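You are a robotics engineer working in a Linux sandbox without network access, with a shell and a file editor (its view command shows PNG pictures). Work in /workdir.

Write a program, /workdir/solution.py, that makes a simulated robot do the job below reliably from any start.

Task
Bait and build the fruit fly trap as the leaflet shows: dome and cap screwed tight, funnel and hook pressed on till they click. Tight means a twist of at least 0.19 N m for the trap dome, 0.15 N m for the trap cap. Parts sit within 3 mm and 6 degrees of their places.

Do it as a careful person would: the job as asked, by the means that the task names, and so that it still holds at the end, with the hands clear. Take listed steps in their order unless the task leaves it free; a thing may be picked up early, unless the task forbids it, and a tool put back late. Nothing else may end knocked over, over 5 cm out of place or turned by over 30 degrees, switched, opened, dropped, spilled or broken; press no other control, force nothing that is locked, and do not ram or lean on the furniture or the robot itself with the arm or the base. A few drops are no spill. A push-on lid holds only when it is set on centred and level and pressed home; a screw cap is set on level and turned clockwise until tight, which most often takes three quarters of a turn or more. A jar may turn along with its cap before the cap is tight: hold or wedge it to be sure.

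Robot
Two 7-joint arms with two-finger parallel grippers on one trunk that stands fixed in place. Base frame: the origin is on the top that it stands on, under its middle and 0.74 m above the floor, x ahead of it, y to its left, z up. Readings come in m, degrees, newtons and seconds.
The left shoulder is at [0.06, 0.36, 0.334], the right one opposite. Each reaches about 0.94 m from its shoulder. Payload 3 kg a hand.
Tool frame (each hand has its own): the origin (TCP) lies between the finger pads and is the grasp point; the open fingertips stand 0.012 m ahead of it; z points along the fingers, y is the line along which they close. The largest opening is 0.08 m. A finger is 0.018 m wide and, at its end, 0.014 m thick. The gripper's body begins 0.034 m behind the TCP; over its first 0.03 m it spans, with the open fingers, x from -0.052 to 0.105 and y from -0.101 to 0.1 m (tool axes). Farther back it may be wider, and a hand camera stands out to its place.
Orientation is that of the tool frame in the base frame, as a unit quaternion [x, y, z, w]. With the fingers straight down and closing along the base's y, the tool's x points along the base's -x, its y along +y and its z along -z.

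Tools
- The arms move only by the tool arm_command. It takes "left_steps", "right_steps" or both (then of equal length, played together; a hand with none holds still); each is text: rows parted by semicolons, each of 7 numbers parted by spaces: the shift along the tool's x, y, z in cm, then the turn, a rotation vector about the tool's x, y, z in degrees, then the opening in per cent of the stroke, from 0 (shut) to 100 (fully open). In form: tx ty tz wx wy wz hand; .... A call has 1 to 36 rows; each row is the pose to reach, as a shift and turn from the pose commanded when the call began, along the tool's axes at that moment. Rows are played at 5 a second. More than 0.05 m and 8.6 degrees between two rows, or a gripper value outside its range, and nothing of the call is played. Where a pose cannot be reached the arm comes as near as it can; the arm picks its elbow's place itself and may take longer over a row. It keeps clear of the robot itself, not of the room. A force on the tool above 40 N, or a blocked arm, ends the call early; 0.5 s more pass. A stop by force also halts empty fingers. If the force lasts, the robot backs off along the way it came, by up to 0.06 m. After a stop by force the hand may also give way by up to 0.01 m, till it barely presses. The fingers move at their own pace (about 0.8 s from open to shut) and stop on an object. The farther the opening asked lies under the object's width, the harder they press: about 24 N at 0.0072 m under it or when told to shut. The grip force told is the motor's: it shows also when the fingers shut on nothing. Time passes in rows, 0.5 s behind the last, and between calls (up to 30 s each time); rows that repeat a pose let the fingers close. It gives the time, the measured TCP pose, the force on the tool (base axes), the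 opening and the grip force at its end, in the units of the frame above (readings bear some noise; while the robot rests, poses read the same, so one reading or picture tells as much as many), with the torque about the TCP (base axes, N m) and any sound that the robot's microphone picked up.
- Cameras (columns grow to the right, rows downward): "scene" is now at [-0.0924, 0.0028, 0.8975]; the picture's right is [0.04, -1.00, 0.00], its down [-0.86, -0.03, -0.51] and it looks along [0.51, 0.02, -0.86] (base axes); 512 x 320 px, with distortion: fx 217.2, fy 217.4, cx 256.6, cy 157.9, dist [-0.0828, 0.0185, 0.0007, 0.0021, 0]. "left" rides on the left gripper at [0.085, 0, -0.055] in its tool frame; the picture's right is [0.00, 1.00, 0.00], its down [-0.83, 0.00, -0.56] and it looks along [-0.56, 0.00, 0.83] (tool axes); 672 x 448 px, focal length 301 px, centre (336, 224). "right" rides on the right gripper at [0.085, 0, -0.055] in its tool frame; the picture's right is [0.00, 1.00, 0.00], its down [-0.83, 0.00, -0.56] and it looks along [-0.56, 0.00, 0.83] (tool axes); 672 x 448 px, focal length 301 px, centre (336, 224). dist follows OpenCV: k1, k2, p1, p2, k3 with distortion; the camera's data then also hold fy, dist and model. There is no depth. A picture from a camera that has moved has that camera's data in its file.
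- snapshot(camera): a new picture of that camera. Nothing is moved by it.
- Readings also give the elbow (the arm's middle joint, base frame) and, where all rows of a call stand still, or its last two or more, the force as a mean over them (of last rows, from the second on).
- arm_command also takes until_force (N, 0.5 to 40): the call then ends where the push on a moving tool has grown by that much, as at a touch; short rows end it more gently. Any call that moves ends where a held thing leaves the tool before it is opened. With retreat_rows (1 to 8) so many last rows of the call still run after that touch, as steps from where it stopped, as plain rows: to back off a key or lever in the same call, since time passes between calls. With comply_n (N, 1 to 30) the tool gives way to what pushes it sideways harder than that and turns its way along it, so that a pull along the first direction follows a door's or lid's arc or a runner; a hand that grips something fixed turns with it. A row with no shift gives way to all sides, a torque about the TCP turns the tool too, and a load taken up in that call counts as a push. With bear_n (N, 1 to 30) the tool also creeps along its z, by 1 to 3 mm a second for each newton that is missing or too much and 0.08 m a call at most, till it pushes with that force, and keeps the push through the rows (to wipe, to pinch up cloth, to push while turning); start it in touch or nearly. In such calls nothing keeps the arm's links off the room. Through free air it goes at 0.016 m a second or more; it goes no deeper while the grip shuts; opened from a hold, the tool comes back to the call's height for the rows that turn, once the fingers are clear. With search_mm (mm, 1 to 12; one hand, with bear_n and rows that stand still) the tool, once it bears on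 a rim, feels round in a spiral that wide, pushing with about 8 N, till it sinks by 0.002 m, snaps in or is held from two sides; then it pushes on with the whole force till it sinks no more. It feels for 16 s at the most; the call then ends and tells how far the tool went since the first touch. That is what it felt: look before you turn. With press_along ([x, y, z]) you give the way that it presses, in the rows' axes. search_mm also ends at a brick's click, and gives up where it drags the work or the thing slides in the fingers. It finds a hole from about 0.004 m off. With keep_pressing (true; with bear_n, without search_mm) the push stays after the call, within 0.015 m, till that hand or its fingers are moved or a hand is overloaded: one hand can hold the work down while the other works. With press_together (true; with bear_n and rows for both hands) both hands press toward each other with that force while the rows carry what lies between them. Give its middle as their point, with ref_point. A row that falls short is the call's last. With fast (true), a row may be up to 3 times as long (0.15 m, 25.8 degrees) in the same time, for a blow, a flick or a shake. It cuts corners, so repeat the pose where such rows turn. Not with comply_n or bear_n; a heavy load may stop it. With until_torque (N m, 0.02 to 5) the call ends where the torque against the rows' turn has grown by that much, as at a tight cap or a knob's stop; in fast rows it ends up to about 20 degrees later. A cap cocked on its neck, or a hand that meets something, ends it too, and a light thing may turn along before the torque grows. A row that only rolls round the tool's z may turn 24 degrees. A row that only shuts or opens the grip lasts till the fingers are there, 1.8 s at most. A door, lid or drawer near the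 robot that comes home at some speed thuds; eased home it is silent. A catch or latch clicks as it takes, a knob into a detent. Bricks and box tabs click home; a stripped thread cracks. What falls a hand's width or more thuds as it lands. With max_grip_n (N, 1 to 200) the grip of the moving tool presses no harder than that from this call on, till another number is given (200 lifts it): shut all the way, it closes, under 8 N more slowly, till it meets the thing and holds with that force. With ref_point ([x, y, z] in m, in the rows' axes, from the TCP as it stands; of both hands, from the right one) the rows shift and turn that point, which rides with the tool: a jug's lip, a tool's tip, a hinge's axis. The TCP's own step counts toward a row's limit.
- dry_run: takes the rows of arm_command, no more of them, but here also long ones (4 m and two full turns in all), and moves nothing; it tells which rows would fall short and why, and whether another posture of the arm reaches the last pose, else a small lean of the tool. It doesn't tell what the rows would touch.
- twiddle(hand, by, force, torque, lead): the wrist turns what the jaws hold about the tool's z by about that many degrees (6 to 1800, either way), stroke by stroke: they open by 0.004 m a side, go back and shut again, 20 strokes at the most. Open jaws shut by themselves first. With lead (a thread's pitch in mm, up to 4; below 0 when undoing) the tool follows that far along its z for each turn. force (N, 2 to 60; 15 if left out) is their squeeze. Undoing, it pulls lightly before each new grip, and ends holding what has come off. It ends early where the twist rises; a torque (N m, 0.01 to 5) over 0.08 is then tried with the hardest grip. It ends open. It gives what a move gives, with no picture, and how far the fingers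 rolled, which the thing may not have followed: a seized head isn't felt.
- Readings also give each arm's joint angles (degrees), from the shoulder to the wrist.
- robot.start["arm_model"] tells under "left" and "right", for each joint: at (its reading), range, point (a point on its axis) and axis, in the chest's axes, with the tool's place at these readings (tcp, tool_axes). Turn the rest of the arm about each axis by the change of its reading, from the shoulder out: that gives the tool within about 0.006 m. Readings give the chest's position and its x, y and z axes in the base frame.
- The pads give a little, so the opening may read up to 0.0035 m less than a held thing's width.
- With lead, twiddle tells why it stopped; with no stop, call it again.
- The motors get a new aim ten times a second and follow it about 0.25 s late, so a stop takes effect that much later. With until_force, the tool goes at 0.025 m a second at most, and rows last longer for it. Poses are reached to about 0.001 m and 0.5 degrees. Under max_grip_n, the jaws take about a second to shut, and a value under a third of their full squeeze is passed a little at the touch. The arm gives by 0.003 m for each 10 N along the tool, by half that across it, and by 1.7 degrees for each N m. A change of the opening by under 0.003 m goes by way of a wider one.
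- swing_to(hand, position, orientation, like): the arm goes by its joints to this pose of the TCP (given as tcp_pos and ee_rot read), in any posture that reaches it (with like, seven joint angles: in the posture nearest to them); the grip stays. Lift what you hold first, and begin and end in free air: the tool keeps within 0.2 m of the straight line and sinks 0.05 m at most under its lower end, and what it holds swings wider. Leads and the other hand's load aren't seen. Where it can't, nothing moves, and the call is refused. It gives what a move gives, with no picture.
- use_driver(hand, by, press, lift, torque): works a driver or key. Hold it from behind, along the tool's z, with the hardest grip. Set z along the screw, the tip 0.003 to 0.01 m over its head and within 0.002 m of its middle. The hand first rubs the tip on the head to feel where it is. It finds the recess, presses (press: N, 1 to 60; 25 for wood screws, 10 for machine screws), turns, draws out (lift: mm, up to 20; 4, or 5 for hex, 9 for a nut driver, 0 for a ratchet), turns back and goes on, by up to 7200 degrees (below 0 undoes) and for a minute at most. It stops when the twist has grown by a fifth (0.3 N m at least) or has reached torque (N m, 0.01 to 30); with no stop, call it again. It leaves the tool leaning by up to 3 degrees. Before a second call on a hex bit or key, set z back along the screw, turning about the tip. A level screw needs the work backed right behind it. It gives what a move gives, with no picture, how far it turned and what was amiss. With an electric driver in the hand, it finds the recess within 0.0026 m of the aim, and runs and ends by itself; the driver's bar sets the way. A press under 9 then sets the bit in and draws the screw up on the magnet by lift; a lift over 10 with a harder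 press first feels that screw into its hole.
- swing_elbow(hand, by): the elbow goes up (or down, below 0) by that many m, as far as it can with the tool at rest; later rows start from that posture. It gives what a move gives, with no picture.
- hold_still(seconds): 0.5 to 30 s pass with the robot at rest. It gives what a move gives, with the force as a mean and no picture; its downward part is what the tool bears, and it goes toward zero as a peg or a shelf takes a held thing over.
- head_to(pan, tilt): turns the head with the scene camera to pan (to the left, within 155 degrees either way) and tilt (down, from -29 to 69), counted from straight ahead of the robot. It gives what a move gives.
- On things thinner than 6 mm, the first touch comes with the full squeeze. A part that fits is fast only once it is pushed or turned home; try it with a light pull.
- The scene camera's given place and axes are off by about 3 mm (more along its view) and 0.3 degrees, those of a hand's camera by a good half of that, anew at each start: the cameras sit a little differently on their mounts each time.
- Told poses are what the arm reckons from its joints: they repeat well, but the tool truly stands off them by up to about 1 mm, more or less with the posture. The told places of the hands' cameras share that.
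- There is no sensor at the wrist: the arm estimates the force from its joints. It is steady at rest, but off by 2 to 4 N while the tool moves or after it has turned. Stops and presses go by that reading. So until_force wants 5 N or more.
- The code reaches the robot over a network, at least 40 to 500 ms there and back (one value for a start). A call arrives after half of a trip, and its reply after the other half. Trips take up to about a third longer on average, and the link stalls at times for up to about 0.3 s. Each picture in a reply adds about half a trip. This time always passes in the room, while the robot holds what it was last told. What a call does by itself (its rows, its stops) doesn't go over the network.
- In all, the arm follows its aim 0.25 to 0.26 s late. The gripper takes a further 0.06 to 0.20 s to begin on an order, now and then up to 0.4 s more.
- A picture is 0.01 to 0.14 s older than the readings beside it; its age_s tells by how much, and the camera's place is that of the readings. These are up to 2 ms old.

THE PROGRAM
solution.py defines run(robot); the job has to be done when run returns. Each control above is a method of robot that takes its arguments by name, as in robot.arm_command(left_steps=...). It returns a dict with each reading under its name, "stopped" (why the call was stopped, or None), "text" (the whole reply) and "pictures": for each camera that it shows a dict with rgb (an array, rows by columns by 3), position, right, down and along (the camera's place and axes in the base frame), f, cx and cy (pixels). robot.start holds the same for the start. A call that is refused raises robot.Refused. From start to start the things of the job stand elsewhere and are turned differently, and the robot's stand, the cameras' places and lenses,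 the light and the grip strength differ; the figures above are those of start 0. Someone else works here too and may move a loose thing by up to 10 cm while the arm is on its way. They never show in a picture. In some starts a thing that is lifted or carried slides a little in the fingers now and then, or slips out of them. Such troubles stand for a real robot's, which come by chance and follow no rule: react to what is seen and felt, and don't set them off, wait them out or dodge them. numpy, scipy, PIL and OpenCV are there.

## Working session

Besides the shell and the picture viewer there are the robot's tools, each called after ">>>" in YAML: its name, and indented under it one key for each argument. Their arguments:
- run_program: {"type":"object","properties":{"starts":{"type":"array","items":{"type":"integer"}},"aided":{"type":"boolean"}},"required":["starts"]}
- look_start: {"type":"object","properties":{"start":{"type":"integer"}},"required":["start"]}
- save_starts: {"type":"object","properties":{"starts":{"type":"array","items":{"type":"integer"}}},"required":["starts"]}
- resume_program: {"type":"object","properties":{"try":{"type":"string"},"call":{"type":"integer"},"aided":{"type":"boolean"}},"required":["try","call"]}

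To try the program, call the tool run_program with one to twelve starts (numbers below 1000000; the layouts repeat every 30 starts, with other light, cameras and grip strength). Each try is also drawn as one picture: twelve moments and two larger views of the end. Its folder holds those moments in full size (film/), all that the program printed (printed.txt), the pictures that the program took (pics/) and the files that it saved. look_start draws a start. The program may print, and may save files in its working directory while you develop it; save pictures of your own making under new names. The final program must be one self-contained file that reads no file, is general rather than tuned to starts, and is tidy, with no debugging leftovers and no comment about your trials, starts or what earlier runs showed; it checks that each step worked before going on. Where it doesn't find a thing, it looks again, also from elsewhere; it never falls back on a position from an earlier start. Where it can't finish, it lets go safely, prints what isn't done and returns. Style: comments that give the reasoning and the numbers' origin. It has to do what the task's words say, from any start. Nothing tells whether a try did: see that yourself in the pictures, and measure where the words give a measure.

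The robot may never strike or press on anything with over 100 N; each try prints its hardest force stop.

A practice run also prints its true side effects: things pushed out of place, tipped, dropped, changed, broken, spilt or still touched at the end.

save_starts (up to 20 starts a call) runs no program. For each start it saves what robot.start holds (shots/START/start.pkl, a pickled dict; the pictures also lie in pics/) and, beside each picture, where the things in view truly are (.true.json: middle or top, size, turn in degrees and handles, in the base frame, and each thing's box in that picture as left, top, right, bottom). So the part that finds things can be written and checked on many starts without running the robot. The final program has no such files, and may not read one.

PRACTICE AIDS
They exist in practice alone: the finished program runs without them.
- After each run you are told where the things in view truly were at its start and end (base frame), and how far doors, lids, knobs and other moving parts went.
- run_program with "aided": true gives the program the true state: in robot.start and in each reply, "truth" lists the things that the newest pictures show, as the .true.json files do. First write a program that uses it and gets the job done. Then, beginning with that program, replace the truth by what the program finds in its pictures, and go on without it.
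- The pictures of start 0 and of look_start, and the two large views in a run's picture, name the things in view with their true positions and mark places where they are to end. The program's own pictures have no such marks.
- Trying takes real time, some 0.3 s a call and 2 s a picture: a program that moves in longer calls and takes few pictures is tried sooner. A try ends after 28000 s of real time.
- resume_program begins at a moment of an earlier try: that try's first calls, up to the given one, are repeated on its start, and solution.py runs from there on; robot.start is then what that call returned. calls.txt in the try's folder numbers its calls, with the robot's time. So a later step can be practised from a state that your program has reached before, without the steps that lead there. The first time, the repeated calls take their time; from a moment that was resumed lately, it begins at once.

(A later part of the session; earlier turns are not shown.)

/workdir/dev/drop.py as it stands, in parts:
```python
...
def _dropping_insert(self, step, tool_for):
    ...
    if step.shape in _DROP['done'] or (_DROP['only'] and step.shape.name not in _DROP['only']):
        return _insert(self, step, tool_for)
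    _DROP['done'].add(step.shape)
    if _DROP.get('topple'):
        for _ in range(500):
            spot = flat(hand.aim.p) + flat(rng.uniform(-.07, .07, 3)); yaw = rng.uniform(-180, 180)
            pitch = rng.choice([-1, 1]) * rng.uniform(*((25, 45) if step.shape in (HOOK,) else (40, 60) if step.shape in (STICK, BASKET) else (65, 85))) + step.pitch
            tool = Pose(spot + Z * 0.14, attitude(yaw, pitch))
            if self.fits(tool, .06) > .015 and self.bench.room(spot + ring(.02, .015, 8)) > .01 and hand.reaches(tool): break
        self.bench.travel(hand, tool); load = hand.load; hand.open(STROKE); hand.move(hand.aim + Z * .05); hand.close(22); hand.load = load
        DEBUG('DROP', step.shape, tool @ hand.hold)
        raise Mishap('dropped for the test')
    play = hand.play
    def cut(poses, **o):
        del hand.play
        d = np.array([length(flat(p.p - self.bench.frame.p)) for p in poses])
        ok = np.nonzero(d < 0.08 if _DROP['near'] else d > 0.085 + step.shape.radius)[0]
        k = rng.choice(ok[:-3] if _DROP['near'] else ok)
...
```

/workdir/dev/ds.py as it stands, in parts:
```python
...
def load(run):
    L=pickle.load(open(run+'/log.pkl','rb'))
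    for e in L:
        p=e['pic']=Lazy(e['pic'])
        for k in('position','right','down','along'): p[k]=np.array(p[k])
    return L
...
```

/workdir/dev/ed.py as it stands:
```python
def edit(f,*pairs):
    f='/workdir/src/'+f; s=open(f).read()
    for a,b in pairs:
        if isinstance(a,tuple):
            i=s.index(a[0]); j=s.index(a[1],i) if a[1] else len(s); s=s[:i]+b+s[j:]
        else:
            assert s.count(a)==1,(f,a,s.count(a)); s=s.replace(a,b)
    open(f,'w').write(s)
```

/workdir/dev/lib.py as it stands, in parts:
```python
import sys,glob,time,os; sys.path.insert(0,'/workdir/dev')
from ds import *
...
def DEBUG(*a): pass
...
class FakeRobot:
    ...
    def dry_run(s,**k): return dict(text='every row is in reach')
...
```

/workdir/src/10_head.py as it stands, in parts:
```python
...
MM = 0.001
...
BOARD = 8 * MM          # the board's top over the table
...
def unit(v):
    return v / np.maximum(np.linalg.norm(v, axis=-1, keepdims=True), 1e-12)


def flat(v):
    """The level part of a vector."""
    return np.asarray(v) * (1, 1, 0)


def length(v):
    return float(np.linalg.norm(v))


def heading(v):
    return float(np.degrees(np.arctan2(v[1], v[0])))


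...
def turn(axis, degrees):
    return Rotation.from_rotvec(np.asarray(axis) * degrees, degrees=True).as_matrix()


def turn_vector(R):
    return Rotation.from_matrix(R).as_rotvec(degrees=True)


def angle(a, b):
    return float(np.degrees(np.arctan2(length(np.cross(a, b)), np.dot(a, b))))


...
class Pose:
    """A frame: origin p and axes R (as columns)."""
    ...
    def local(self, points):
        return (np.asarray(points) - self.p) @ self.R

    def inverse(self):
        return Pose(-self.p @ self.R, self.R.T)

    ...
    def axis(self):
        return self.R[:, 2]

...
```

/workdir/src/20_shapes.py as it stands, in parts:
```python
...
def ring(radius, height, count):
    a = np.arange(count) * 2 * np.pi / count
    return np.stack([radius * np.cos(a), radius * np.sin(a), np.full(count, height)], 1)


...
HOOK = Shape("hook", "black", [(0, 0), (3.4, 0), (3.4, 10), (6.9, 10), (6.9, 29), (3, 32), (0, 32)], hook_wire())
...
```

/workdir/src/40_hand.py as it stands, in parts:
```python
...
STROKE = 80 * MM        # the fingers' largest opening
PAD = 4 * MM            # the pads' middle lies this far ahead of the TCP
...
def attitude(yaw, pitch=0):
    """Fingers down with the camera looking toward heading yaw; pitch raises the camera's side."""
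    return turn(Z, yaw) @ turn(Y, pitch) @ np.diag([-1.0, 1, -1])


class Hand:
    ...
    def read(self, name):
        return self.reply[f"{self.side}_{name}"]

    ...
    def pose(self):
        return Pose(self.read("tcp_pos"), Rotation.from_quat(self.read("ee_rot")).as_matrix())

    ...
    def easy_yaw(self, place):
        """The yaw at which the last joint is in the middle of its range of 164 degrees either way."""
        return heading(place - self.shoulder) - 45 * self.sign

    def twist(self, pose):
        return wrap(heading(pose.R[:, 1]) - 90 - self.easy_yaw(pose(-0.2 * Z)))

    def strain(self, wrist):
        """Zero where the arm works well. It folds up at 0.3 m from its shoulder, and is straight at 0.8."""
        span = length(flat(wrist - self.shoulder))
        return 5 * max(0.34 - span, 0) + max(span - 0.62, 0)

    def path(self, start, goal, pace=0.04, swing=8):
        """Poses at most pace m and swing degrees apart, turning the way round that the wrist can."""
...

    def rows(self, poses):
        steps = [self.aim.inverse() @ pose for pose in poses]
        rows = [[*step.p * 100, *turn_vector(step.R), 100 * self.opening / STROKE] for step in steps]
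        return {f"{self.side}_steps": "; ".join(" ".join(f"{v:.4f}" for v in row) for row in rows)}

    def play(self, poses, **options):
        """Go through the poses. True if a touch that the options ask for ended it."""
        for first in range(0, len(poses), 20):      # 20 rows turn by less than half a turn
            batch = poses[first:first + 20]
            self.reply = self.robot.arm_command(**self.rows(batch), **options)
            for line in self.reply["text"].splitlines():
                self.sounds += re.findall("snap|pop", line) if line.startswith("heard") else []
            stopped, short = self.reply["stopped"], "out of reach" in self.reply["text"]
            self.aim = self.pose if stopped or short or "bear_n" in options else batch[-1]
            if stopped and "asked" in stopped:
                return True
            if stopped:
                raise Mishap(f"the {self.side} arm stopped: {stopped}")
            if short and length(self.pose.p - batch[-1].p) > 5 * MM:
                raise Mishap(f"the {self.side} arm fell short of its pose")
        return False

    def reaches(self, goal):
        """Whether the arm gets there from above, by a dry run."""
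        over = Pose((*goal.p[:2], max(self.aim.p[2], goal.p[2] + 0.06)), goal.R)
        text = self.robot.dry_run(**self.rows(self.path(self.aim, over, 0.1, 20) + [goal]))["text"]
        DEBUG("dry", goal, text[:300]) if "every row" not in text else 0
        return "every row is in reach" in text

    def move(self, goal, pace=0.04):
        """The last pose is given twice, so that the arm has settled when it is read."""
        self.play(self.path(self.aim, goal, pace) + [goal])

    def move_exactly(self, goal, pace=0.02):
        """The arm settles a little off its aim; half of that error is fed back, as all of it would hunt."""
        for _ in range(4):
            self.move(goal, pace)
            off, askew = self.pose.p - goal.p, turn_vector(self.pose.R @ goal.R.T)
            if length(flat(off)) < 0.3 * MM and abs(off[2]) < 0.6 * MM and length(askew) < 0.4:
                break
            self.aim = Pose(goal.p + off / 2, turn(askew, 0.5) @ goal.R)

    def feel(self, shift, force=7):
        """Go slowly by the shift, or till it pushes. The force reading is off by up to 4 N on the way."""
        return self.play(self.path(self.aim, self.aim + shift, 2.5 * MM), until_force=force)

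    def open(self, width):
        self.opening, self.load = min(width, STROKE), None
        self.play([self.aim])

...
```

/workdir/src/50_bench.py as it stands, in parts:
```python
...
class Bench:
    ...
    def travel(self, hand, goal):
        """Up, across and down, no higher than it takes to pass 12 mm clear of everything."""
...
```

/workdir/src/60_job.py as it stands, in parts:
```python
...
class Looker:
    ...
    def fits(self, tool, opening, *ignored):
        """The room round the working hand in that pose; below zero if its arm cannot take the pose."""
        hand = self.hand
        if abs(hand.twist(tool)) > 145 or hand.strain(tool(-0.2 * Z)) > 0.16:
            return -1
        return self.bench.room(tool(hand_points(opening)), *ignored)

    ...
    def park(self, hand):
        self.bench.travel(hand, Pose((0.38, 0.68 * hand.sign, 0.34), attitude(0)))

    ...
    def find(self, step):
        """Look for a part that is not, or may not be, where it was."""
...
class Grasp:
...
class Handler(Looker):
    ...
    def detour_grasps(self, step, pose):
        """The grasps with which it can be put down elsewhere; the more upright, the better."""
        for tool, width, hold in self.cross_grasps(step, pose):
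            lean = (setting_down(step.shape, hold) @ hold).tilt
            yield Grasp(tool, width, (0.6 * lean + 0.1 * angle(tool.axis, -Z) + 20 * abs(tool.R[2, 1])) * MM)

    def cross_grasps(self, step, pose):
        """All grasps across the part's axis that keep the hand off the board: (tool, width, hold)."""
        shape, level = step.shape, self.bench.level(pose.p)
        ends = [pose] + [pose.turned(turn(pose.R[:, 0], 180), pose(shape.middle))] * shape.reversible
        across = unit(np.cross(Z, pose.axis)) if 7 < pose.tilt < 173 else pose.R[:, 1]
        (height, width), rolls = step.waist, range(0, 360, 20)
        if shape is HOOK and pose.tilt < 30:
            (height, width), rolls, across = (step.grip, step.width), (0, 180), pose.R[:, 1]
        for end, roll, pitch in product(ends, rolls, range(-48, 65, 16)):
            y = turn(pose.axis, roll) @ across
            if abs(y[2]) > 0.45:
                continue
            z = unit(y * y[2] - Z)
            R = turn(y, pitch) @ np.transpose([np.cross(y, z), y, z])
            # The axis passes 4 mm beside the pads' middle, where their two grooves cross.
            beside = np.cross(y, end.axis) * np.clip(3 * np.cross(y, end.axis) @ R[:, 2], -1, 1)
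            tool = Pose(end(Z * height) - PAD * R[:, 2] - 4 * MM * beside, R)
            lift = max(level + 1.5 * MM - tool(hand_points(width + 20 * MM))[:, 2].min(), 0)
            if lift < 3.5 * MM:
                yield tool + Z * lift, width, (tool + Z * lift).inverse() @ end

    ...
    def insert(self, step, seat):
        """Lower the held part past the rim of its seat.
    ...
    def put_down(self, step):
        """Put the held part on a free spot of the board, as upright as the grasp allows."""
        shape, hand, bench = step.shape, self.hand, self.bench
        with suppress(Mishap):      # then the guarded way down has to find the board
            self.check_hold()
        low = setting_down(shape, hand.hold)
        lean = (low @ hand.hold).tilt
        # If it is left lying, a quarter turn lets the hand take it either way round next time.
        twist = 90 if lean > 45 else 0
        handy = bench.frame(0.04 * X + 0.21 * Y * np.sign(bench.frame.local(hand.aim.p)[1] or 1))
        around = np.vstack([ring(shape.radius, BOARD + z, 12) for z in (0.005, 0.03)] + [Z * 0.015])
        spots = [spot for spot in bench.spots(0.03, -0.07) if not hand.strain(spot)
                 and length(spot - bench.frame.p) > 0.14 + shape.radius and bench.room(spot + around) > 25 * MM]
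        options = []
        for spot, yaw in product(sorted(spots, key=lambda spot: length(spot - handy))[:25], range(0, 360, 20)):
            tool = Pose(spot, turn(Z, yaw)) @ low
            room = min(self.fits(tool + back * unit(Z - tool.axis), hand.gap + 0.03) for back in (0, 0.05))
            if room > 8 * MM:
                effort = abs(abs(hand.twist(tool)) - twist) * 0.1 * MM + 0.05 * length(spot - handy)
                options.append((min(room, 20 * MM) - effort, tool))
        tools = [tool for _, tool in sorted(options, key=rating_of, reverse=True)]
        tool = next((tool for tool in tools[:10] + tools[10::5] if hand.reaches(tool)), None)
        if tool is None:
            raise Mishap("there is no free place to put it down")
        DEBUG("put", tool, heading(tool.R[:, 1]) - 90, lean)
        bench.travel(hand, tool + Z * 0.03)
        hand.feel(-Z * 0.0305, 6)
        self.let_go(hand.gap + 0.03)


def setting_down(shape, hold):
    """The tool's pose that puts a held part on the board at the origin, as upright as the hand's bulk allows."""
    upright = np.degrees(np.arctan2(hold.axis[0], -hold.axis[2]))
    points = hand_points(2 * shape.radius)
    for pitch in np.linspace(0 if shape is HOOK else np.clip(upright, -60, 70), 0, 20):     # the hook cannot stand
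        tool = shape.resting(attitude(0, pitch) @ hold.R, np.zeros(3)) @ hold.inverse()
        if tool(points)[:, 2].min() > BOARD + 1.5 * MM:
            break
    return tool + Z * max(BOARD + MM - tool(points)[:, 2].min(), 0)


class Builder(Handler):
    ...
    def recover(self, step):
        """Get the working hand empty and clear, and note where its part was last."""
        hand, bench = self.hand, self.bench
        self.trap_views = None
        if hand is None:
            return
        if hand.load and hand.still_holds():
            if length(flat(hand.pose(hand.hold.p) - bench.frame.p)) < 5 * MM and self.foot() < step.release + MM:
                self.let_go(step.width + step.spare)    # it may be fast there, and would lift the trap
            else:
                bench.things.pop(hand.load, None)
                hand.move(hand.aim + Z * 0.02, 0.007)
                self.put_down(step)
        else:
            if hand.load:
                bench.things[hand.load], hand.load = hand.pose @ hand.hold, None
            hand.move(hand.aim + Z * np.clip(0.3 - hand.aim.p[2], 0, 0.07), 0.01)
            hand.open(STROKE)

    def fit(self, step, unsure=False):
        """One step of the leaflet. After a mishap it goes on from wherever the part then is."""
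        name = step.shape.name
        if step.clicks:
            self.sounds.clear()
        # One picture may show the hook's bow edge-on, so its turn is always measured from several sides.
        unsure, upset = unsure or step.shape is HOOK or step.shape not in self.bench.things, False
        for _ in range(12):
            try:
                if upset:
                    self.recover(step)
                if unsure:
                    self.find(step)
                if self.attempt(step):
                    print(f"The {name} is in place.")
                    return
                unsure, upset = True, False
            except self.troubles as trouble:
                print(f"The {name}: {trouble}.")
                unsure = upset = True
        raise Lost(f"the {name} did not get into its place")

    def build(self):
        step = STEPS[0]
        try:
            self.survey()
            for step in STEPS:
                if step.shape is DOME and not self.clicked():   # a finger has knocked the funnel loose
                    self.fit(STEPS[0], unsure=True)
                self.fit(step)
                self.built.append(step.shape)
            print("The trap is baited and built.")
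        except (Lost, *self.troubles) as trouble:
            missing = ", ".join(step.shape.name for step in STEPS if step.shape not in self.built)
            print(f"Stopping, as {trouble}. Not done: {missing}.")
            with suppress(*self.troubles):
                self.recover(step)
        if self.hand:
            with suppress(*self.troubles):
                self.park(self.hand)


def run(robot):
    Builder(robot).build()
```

```bash
cd /workdir && python - <<'E'
import pickle,numpy as np
np.set_printoptions(precision=3,suppress=True,linewidth=200)
s=pickle.load(open('shots/0/start.pkl','rb'))
m=s['arm_model']
for k,v in m['left'].items(): print(k,v)
print(m['right']['range'])
for i in range(0,20,4):
    s=pickle.load(open(f'shots/{i}/start.pkl','rb')); print(s['chest position'],s['arm_model']['left']['point'][1], s['left_joint angles'],s['right_joint angles'])
E
grep -h " dry " runs/021_start13/debug.txt | sed -E 's/row [0-9, ]+\(/(/; s/  +/ /g'| sed -n '5p;15p' | cut -c1-260;  grep -h " dry " runs/021_start15/debug.txt | sed -E 's/row [0-9, ]+\(/(/; s/  +/ /g'| tail -2 | cut -c1-260; grep -h " dry " runs/021_start14/debug.txt | sed -E 's/row [0-9, ]+\(/(/; s/  +/ /g'| awk 'NR%9==0' | cut -c1-180
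```

```text
at [1.8, -3.86, -0.23, 133.46, 0.0, 50.37, 1.71]
range [[-164.0, 164.0], [-99.0, 99.0], [-164.0, 164.0], [6.0, 174.0], [-164.0, 164.0], [-33.0, 179.0], [-209.0, 119.0]]
point [[0.06, 0.36, 0.0], [0.06, 0.36, 0.0], [0.0387, 0.3607, 0.3153], [0.121, 0.3584, 0.3209], [0.4693, 0.3488, 0.1397], [0.4693, 0.3488, 0.1397], [0.5574, 0.3464, 0.0327]]
axis [[0.0, 0.0, -1.0], [0.0314, 0.9995, 0.0], [0.0673, -0.0021, -0.9977], [0.0274, 0.9996, -0.0003], [-0.7702, 0.0213, 0.6374], [0.0274, 0.9996, -0.0003], [-0.0006, 0.0003, 1.0]]
slides [False, False, False, False, False, False, False]
tcp [0.5574, 0.3463, -0.0673]
tool_axes [[-1.0, -0.0025, -0.0006], [-0.0024, 1.0, -0.0003], [0.0006, -0.0003, -1.0]]
[[-164.0, 164.0], [-99.0, 99.0], [-164.0, 164.0], [6.0, 174.0], [-164.0, 164.0], [-33.0, 179.0], [-209.0, 119.0]]
[0.0002, -0.0, 0.3342] [0.06, 0.36, 0.0] [1.8, -3.9, -0.2, 133.5, 0.0, 50.4, 1.7] [9.8, 13.2, 4.3, 109.2, -1.2, 57.6, 14.6]
[0.0001, 0.0001, 0.334] [0.06, 0.36, 0.0] [7.5, -3.3, 4.7, 128.0, 0.3, 55.2, 12.0] [16.9, -0.7, 4.5, 119.1, 0.1, 61.5, 21.3]
[0.0001, -0.0002, 0.3339] [0.06, 0.36, 0.0] [2.9, -22.8, 0.1, 137.9, 0.0, 64.9, 3.0] [10.6, -2.8, 5.8, 131.1, 0.4, 51.7, 16.2]
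[0.0002, -0.0001, 0.3342] [0.06, 0.36, 0.0] [4.6, -4.6, 2.9, 134.9, 0.3, 49.7, 7.3] [10.7, 3.1, 5.3, 124.0, -0.3, 52.8, 16.3]
[0.0001, 0.0002, 0.3339] [0.06, 0.36, 0.0] [4.5, 9.2, 2.2, 118.2, -0.5, 52.6, 7.0] [9.4, 16.8, 5.5, 107.7, -1.9, 55.7, 15.6]
45 v6 86s dry [233.3 225.7 239.5] tilt 160 right hand would fall short: (row 4: joint 6, 7 at its end (1 is at the shoulder); short by 0.002 m and 4.0 degrees; another posture of the arm reaches the last pose)
55 v6 86s dry [223.6 246.4 278.3] tilt 160 right hand would fall short: (row 5: joint 6, 7 at its end (1 is at the shoulder); short by 0.008 m and 14.0 degrees; another posture of the arm reaches the last pose)
117 v16 170s dry [246.4 191.4 28.1] tilt 125 right hand would fall short: (row 12: the arm would meet the other arm; short by 0.004 m and 13.0 degrees; another posture of the arm reaches the last pose)
196 v28 318s dry [355.7 39.6 118.9] tilt 180 left hand would fall short: (row 10: the arm would meet the robot's body; short by 0.011 m and 59.0 degrees; another posture of the arm reaches the last pose)
78 v15 148s dry [217.1 231. 27.7] tilt 125 right hand would fall short: (row 7: the arm would meet the other arm; short by 0.003 m and 3.0 degrees; no clear posture reaches the las
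87 v15 148s dry [214.1 187.2 27.7] tilt 125 right hand would fall short: (row 9: the arm would meet the other arm; short by 0.007 m and 10.0 degrees; another posture of the arm rea
102 v15 165s dry [219.4 163.7 278.3] tilt 160 right hand would fall short: (row 2: the arm would meet the other arm; short by 0.022 m and 20.0 degrees; another posture of the arm r
131 v21 206s dry [291.3 183.6 35.8] tilt 148 right hand would fall short: (row 12: the arm would meet the robot's body; short by 0.004 m and 109.0 degrees; another posture of the a
247 v41 382s dry [398.5 161.5 28. ] tilt 160 left hand would fall short: (row 11: joint 2, 7 at its end (1 is at the shoulder); short by 0.001 m and 49.0 degrees; another posture o
485 v84 832s dry [251.5 196.5 40. ] tilt 117 right hand would fall short: (row 13: the arm would meet the robot's body; short by 0.015 m and 142.0 degrees; no clear posture reaches
494 v84 832s dry [250.1 189. 40. ] tilt 117 right hand would fall short: (row 12: the arm would meet the robot's body; short by 0.011 m and 127.0 degrees; no clear posture reaches 
```

View /workdir/runs/021_start15/film.png

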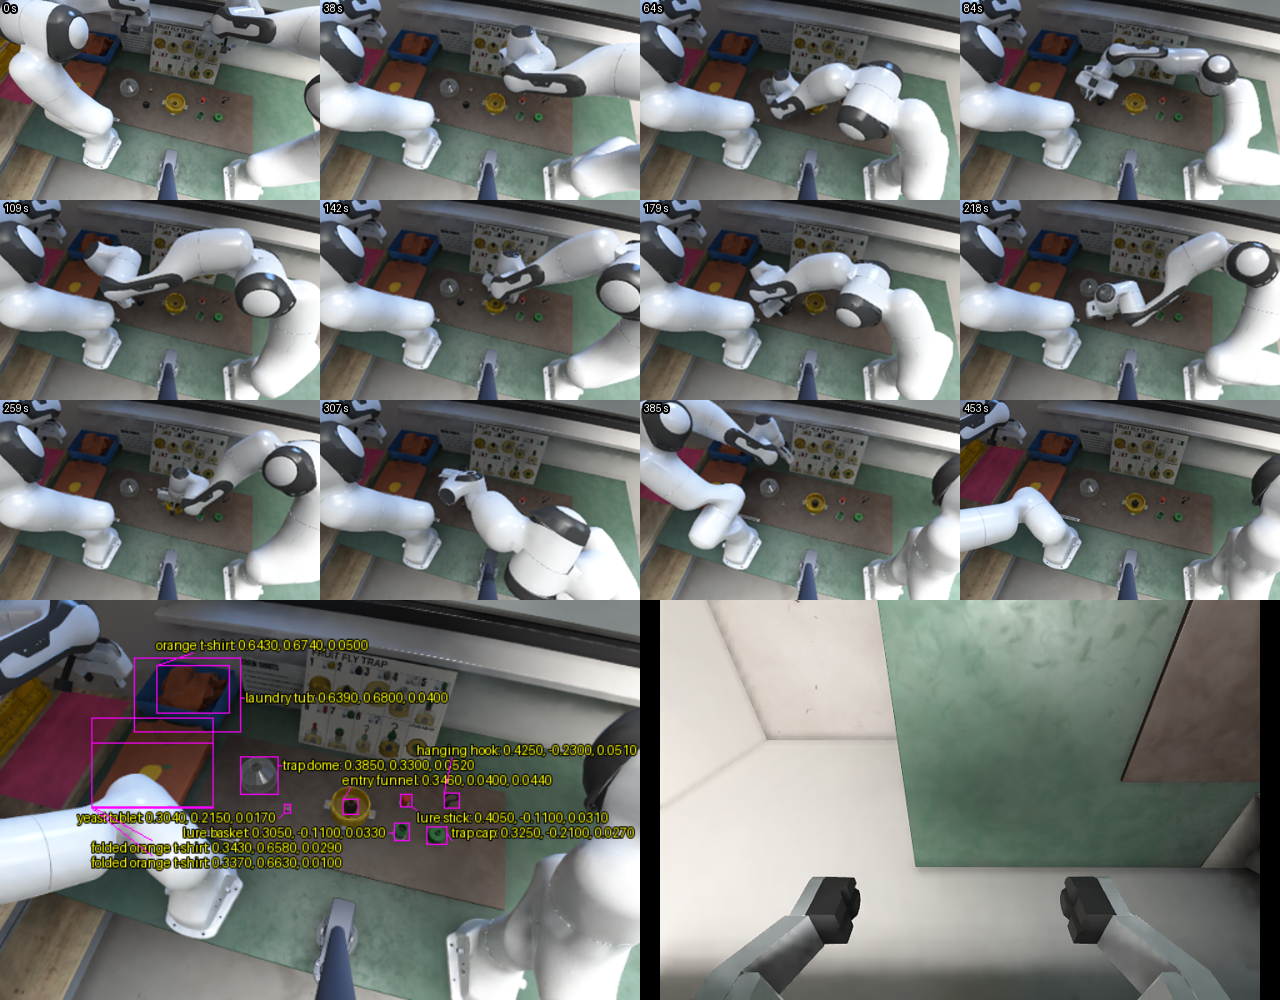

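```bash
cd /workdir && python - <<'E'
import sys; sys.path.insert(0,'/workdir/dev')
from ed import edit
edit('40_hand.py',
(("    def rows(self","    def play("),'''    def rows(self, poses):
        rows, last = [], np.zeros(3)
        for step in (self.aim.inverse() @ pose for pose in poses):
            vector = turn_vector(step.R)    # past half a turn it flips, and the hand would go back round
            last = min(vector, vector - 360 * unit(vector), key=lambda v: length(v - last))
            rows.append(" ".join(f"{v:.4f}" for v in (*step.p * 100, *last, 100 * self.opening / STROKE)))
        return {f"{self.side}_steps": "; ".join(rows)}

'''),
(("    def reaches(self","    def move(self"),'''    def reaches(self, goal):
        """Whether the arm gets there from above and can draw back again, by a dry run."""
        up, over = (Pose((*pose.p[:2], max(self.aim.p[2], goal.p[2] + 0.06)), pose.R) for pose in (self.aim, goal))
        poses = [up, *self.path(up, over, 0.06, 16), goal, goal + 0.05 * unit(Z - goal.axis)]
        text = self.robot.dry_run(**self.rows(poses))["text"]
        DEBUG("dry", goal, text[:300]) if "every row" not in text else 0
        return "every row is in reach" in text

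    def unwind(self):
        """The arm picks its elbow's place itself and may wind up over many moves. Undo that, high up."""
        joints = self.read("joint angles")
        if max(abs(joints[2]), abs(joints[4])) < 45:
            return
        DEBUG("unwind", self.side, joints)
        with suppress(Mishap):
            self.move(Pose((*self.aim.p[:2], 0.38), self.aim.R))
        bearing = heading(self.aim.p - self.shoulder)
        span = np.clip(length(flat(self.aim.p - self.shoulder)), 0.4, 0.5)
        place = flat(self.shoulder) + turn(Z, bearing) @ (span, 0, 0.38)
        if self.aim.p[2] > 0.24:    # a swing may sink by 0.05 m, and the trap is 0.17 m high without its hook
            self.reply = self.robot.swing_to(
                hand=self.side, position=place.tolist(), like=[-bearing, 0, 0, 120, 0, 60, -45],
                orientation=Rotation.from_matrix(attitude(self.easy_yaw(place))).as_quat().tolist())
            self.aim = self.pose
        DEBUG("unwound", self.read("joint angles"))

'''))
edit('60_job.py',
("""        self.bench.travel(hand, Pose((0.38, 0.68""","""        hand.unwind()
        self.bench.travel(hand, Pose((0.38, 0.68"""),
("""            hand.move(hand.aim + Z * np.clip(0.3 - hand.aim.p[2], 0, 0.07), 0.01)
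            hand.open(STROKE)
""","""            with suppress(Mishap):      # as far as the arm gets
                hand.move(hand.aim + Z * np.clip(0.3 - hand.aim.p[2], 0, 0.07), 0.01)
            hand.open(STROKE)
"""),
("""                if unsure:
                    self.find(step)
""","""                if self.hand:
                    self.hand.unwind()
                if unsure:
                    self.find(step)
"""),
("""                    print(f"The {name} is in place.")
""","""                    print(f"The {name} is in place.")
                    DEBUG("joints", self.hand.side, self.hand.read("joint angles"))
"""),
(("        # If it is left lying, a quarter","        tools = [tool for"),'''        around = np.vstack([ring(shape.radius, BOARD + z, 12) for z in (0.005, 0.03)] + [Z * 0.015])

        def awkward(spot):
            """There is most room 0.2 m to either side of the trap, a little away from the arms' feet."""
            x, y, _ = bench.frame.local(spot)
            return np.hypot(x - 0.04, abs(y) - 0.2) + 0.2 * length(spot - hand.aim.p) + hand.strain(spot)

        spots = sorted((spot for spot in bench.spots(0.03, -0.06) if bench.room(spot + around) > 25 * MM), key=awkward)
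        options = []
        for spot, yaw in product(spots[:40], range(0, 360, 20)):
            tool = Pose(spot, turn(Z, yaw)) @ low
            room = min(self.fits(tool + back * unit(Z - tool.axis), hand.gap + 0.03) for back in (0, 0.05))
            if room > 8 * MM:
                if lean > 20:   # it may well lie down again, and then wants room for a slanting grasp
                    way = heading((tool @ hand.hold).axis)
                    slants = attitude(way + 180, -32), attitude(way, 48)
                    room = min(room, max(-0.02, *(self.fits(Pose(spot + 0.025 * Z, R), STROKE) for R in slants)))
                effort = abs(hand.twist(tool)) * 0.05 * MM + 0.1 * (awkward(spot) + hand.strain(tool(-0.2 * Z)))
                options.append((min(room, 25 * MM) - effort, tool))
'''),
("""            yield Grasp(tool, width, (0.6 * lean + 0.1 * angle(tool.axis, -Z) + 20 * abs(tool.R[2, 1])) * MM)
""","""            yield Grasp(tool, width, (0.6 * lean + 0.1 * angle(tool.axis, -Z) + 20 * abs(tool.R[2, 1])) * MM)
        if abs(pose.tilt - 90) < 15 and step.shape.height < 0.06:   # by its two ends, just to move it
            middle = pose(step.shape.middle) + Z * (PAD + 2 * MM)
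            for yaw in heading(pose.axis) + np.array([0, 180]):
                yield Grasp(Pose(middle, attitude(yaw)), step.shape.height, 70 * MM)
"""),
("rolls = step.waist, range(0, 360, 20)","rolls = step.waist, range(0, 360, 10)"),
("""    for pitch in np.linspace(0 if shape is HOOK else np.clip(upright, -60, 70), 0, 20):     # the hook cannot stand""",
"""    if shape is HOOK or abs(hold.axis[1]) > 0.7:    # it cannot stand, or is held by its ends
        upright = 0
    for pitch in np.linspace(np.clip(upright, -60, 70), 0, 20):"""),
)
s=open('/workdir/dev/drop.py').read()
s=s.replace("and hand.reaches(tool): break","and hand.strain(tool(-.2*Z))<.05 and abs(hand.twist(tool))<110 and hand.reaches(tool): break").replace("hand.move(hand.aim + Z * .05); hand.close","hand.move(hand.aim + unit(Z-hand.aim.axis) * .05); hand.close")
open('/workdir/dev/drop.py','w').write(s)
import pickle
s=pickle.load(open('/workdir/shots/0/start.pkl','rb')); print(s['arm_model']['right']['axis'][0],s['arm_model']['right']['axis'][6],s['arm_model']['right']['at'])
E
```

```text
[0.0, 0.0, 1.0] [0.0009, 0.0, -1.0] [9.84, 13.17, 4.27, 109.22, -1.17, 57.61, 14.63]
```

```bash
cd /workdir && wc -l src/*.py && cat src/40_hand.py
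```

```text
  100 src/10_head.py
  142 src/20_shapes.py
  347 src/30_vision.py
  161 src/40_hand.py
   86 src/50_bench.py
  642 src/60_job.py
 1478 total


# ------------------------------------------------------------------ motion

STROKE = 80 * MM        # the fingers' largest opening
PAD = 4 * MM            # the pads' middle lies this far ahead of the TCP


class Mishap(Exception):
    """A step did not go as it should; the text says what was seen or felt."""


class Lost(Exception):
    """Trying again will not help."""


def attitude(yaw, pitch=0):
    """Fingers down with the camera looking toward heading yaw; pitch raises the camera's side."""
    return turn(Z, yaw) @ turn(Y, pitch) @ np.diag([-1.0, 1, -1])


class Hand:
    """One arm with its gripper and camera, moved by poses in the base frame."""

    def __init__(self, robot, side, sounds):
        self.robot, self.side, self.reply = robot, side, robot.start
        self.sounds = sounds        # the clicks ("snap") and their undoing ("pop") heard so far
        self.sign = 1 if side == "left" else -1
        self.shoulder = np.array([0.06, 0.36 * self.sign, 0.334])
        self.aim = self.pose        # rows count from the commanded pose, so that is kept here
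        self.opening = min(self.gap, STROKE)
        self.mount, self.calibrated = MOUNT, False
        self.load = self.hold = None    # the part in the fingers, and its pose in the tool frame

    def read(self, name):
        return self.reply[f"{self.side}_{name}"]

    @property
    def pose(self):
        return Pose(self.read("tcp_pos"), Rotation.from_quat(self.read("ee_rot")).as_matrix())

    @property
    def gap(self):
        return self.read("finger_gap")

    def easy_yaw(self, place):
        """The yaw at which the last joint is in the middle of its range of 164 degrees either way."""
        return heading(place - self.shoulder) - 45 * self.sign

    def twist(self, pose):
        return wrap(heading(pose.R[:, 1]) - 90 - self.easy_yaw(pose(-0.2 * Z)))

    def strain(self, wrist):
        """Zero where the arm works well. It folds up at 0.3 m from its shoulder, and is straight at 0.8."""
        span = length(flat(wrist - self.shoulder))
        return 5 * max(0.34 - span, 0) + max(span - 0.62, 0)

    def path(self, start, goal, pace=0.04, swing=8):
        """Poses at most pace m and swing degrees apart, turning the way round that the wrist can."""
        ends = []
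        for pose in (start, goal):
            yaw = self.easy_yaw(pose(-0.2 * Z)) + self.twist(pose)
            ends.append([*pose.p, yaw, *turn_vector(attitude(yaw).T @ pose.R)])
        change = np.subtract(*ends)
        count = int(max(length(change[:3]) / pace, (abs(change[3]) + length(change[4:])) / swing)) + 1
        return [Pose(v[:3], attitude(v[3]) @ turn(v[4:], 1)) for v in np.linspace(*ends, count + 1)[1:]]

    def rows(self, poses):
        rows, last = [], np.zeros(3)
        for step in (self.aim.inverse() @ pose for pose in poses):
            vector = turn_vector(step.R)    # past half a turn it flips, and the hand would go back round
            last = min(vector, vector - 360 * unit(vector), key=lambda v: length(v - last))
            rows.append(" ".join(f"{v:.4f}" for v in (*step.p * 100, *last, 100 * self.opening / STROKE)))
        return {f"{self.side}_steps": "; ".join(rows)}

    def play(self, poses, **options):
        """Go through the poses. True if a touch that the options ask for ended it."""
        for first in range(0, len(poses), 20):      # 20 rows turn by less than half a turn
            batch = poses[first:first + 20]
            self.reply = self.robot.arm_command(**self.rows(batch), **options)
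            for line in self.reply["text"].splitlines():
                self.sounds += re.findall("snap|pop", line) if line.startswith("heard") else []
            stopped, short = self.reply["stopped"], "out of reach" in self.reply["text"]
            self.aim = self.pose if stopped or short or "bear_n" in options else batch[-1]
            if stopped and "asked" in stopped:
                return True
            if stopped:
                raise Mishap(f"the {self.side} arm stopped: {stopped}")
            if short and length(self.pose.p - batch[-1].p) > 5 * MM:
                raise Mishap(f"the {self.side} arm fell short of its pose")
        return False

    def reaches(self, goal):
        """Whether the arm gets there from above and can draw back again, by a dry run."""
        up, over = (Pose((*pose.p[:2], max(self.aim.p[2], goal.p[2] + 0.06)), pose.R) for pose in (self.aim, goal))
        poses = [up, *self.path(up, over, 0.06, 16), goal, goal + 0.05 * unit(Z - goal.axis)]
        text = self.robot.dry_run(**self.rows(poses))["text"]
        DEBUG("dry", goal, text[:300]) if "every row" not in text else 0
        return "every row is in reach" in text

    def unwind(self):
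        """The arm picks its elbow's place itself and may wind up over many moves. Undo that, high up."""
        joints = self.read("joint angles")
        if max(abs(joints[2]), abs(joints[4])) < 45:
            return
        DEBUG("unwind", self.side, joints)
        with suppress(Mishap):
            self.move(Pose((*self.aim.p[:2], 0.38), self.aim.R))
        bearing = heading(self.aim.p - self.shoulder)
        span = np.clip(length(flat(self.aim.p - self.shoulder)), 0.4, 0.5)
        place = flat(self.shoulder) + turn(Z, bearing) @ (span, 0, 0.38)
        if self.aim.p[2] > 0.24:    # a swing may sink by 0.05 m, and the trap is 0.17 m high without its hook
            self.reply = self.robot.swing_to(
                hand=self.side, position=place.tolist(), like=[-bearing, 0, 0, 120, 0, 60, -45],
                orientation=Rotation.from_matrix(attitude(self.easy_yaw(place))).as_quat().tolist())
            self.aim = self.pose
        DEBUG("unwound", self.read("joint angles"))

    def move(self, goal, pace=0.04):
        """The last pose is given twice, so that the arm has settled when it is read."""
        self.play(self.path(self.aim, goal, pace) + [goal])

    def move_exactly(self, goal, pace=0.02):
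        """The arm settles a little off its aim; half of that error is fed back, as all of it would hunt."""
        for _ in range(4):
            self.move(goal, pace)
            off, askew = self.pose.p - goal.p, turn_vector(self.pose.R @ goal.R.T)
            if length(flat(off)) < 0.3 * MM and abs(off[2]) < 0.6 * MM and length(askew) < 0.4:
                break
            self.aim = Pose(goal.p + off / 2, turn(askew, 0.5) @ goal.R)

    def feel(self, shift, force=7):
        """Go slowly by the shift, or till it pushes. The force reading is off by up to 4 N on the way."""
        return self.play(self.path(self.aim, self.aim + shift, 2.5 * MM), until_force=force)

    def open(self, width):
        self.opening, self.load = min(width, STROKE), None
        self.play([self.aim])

    def close(self, squeeze):
        self.opening = 0
        self.play([self.aim], max_grip_n=squeeze)

    def still_holds(self):
        """Given time, fingers that have lost their part shut further than the thinnest part allows."""
        self.reply = self.robot.hold_still(seconds=2)
        return self.gap > 3 * MM

    def torque(self):
        """The mean torque about the upright, at rest."""
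        self.reply = self.robot.hold_still(seconds=1)
        return self.read("torque")[2]

    def look(self):
        picture = self.robot.snapshot(camera=self.side)["pictures"][self.side]
        return View(picture, self.pose, self.mount, self.gap)

    def vantage(self, point, distance, yaw, pitch=0):
        """The tool's pose from which its camera looks straight at the point."""
        R = attitude(yaw, pitch)
        return Pose(point - R @ MOUNT(distance * Z), R)
```

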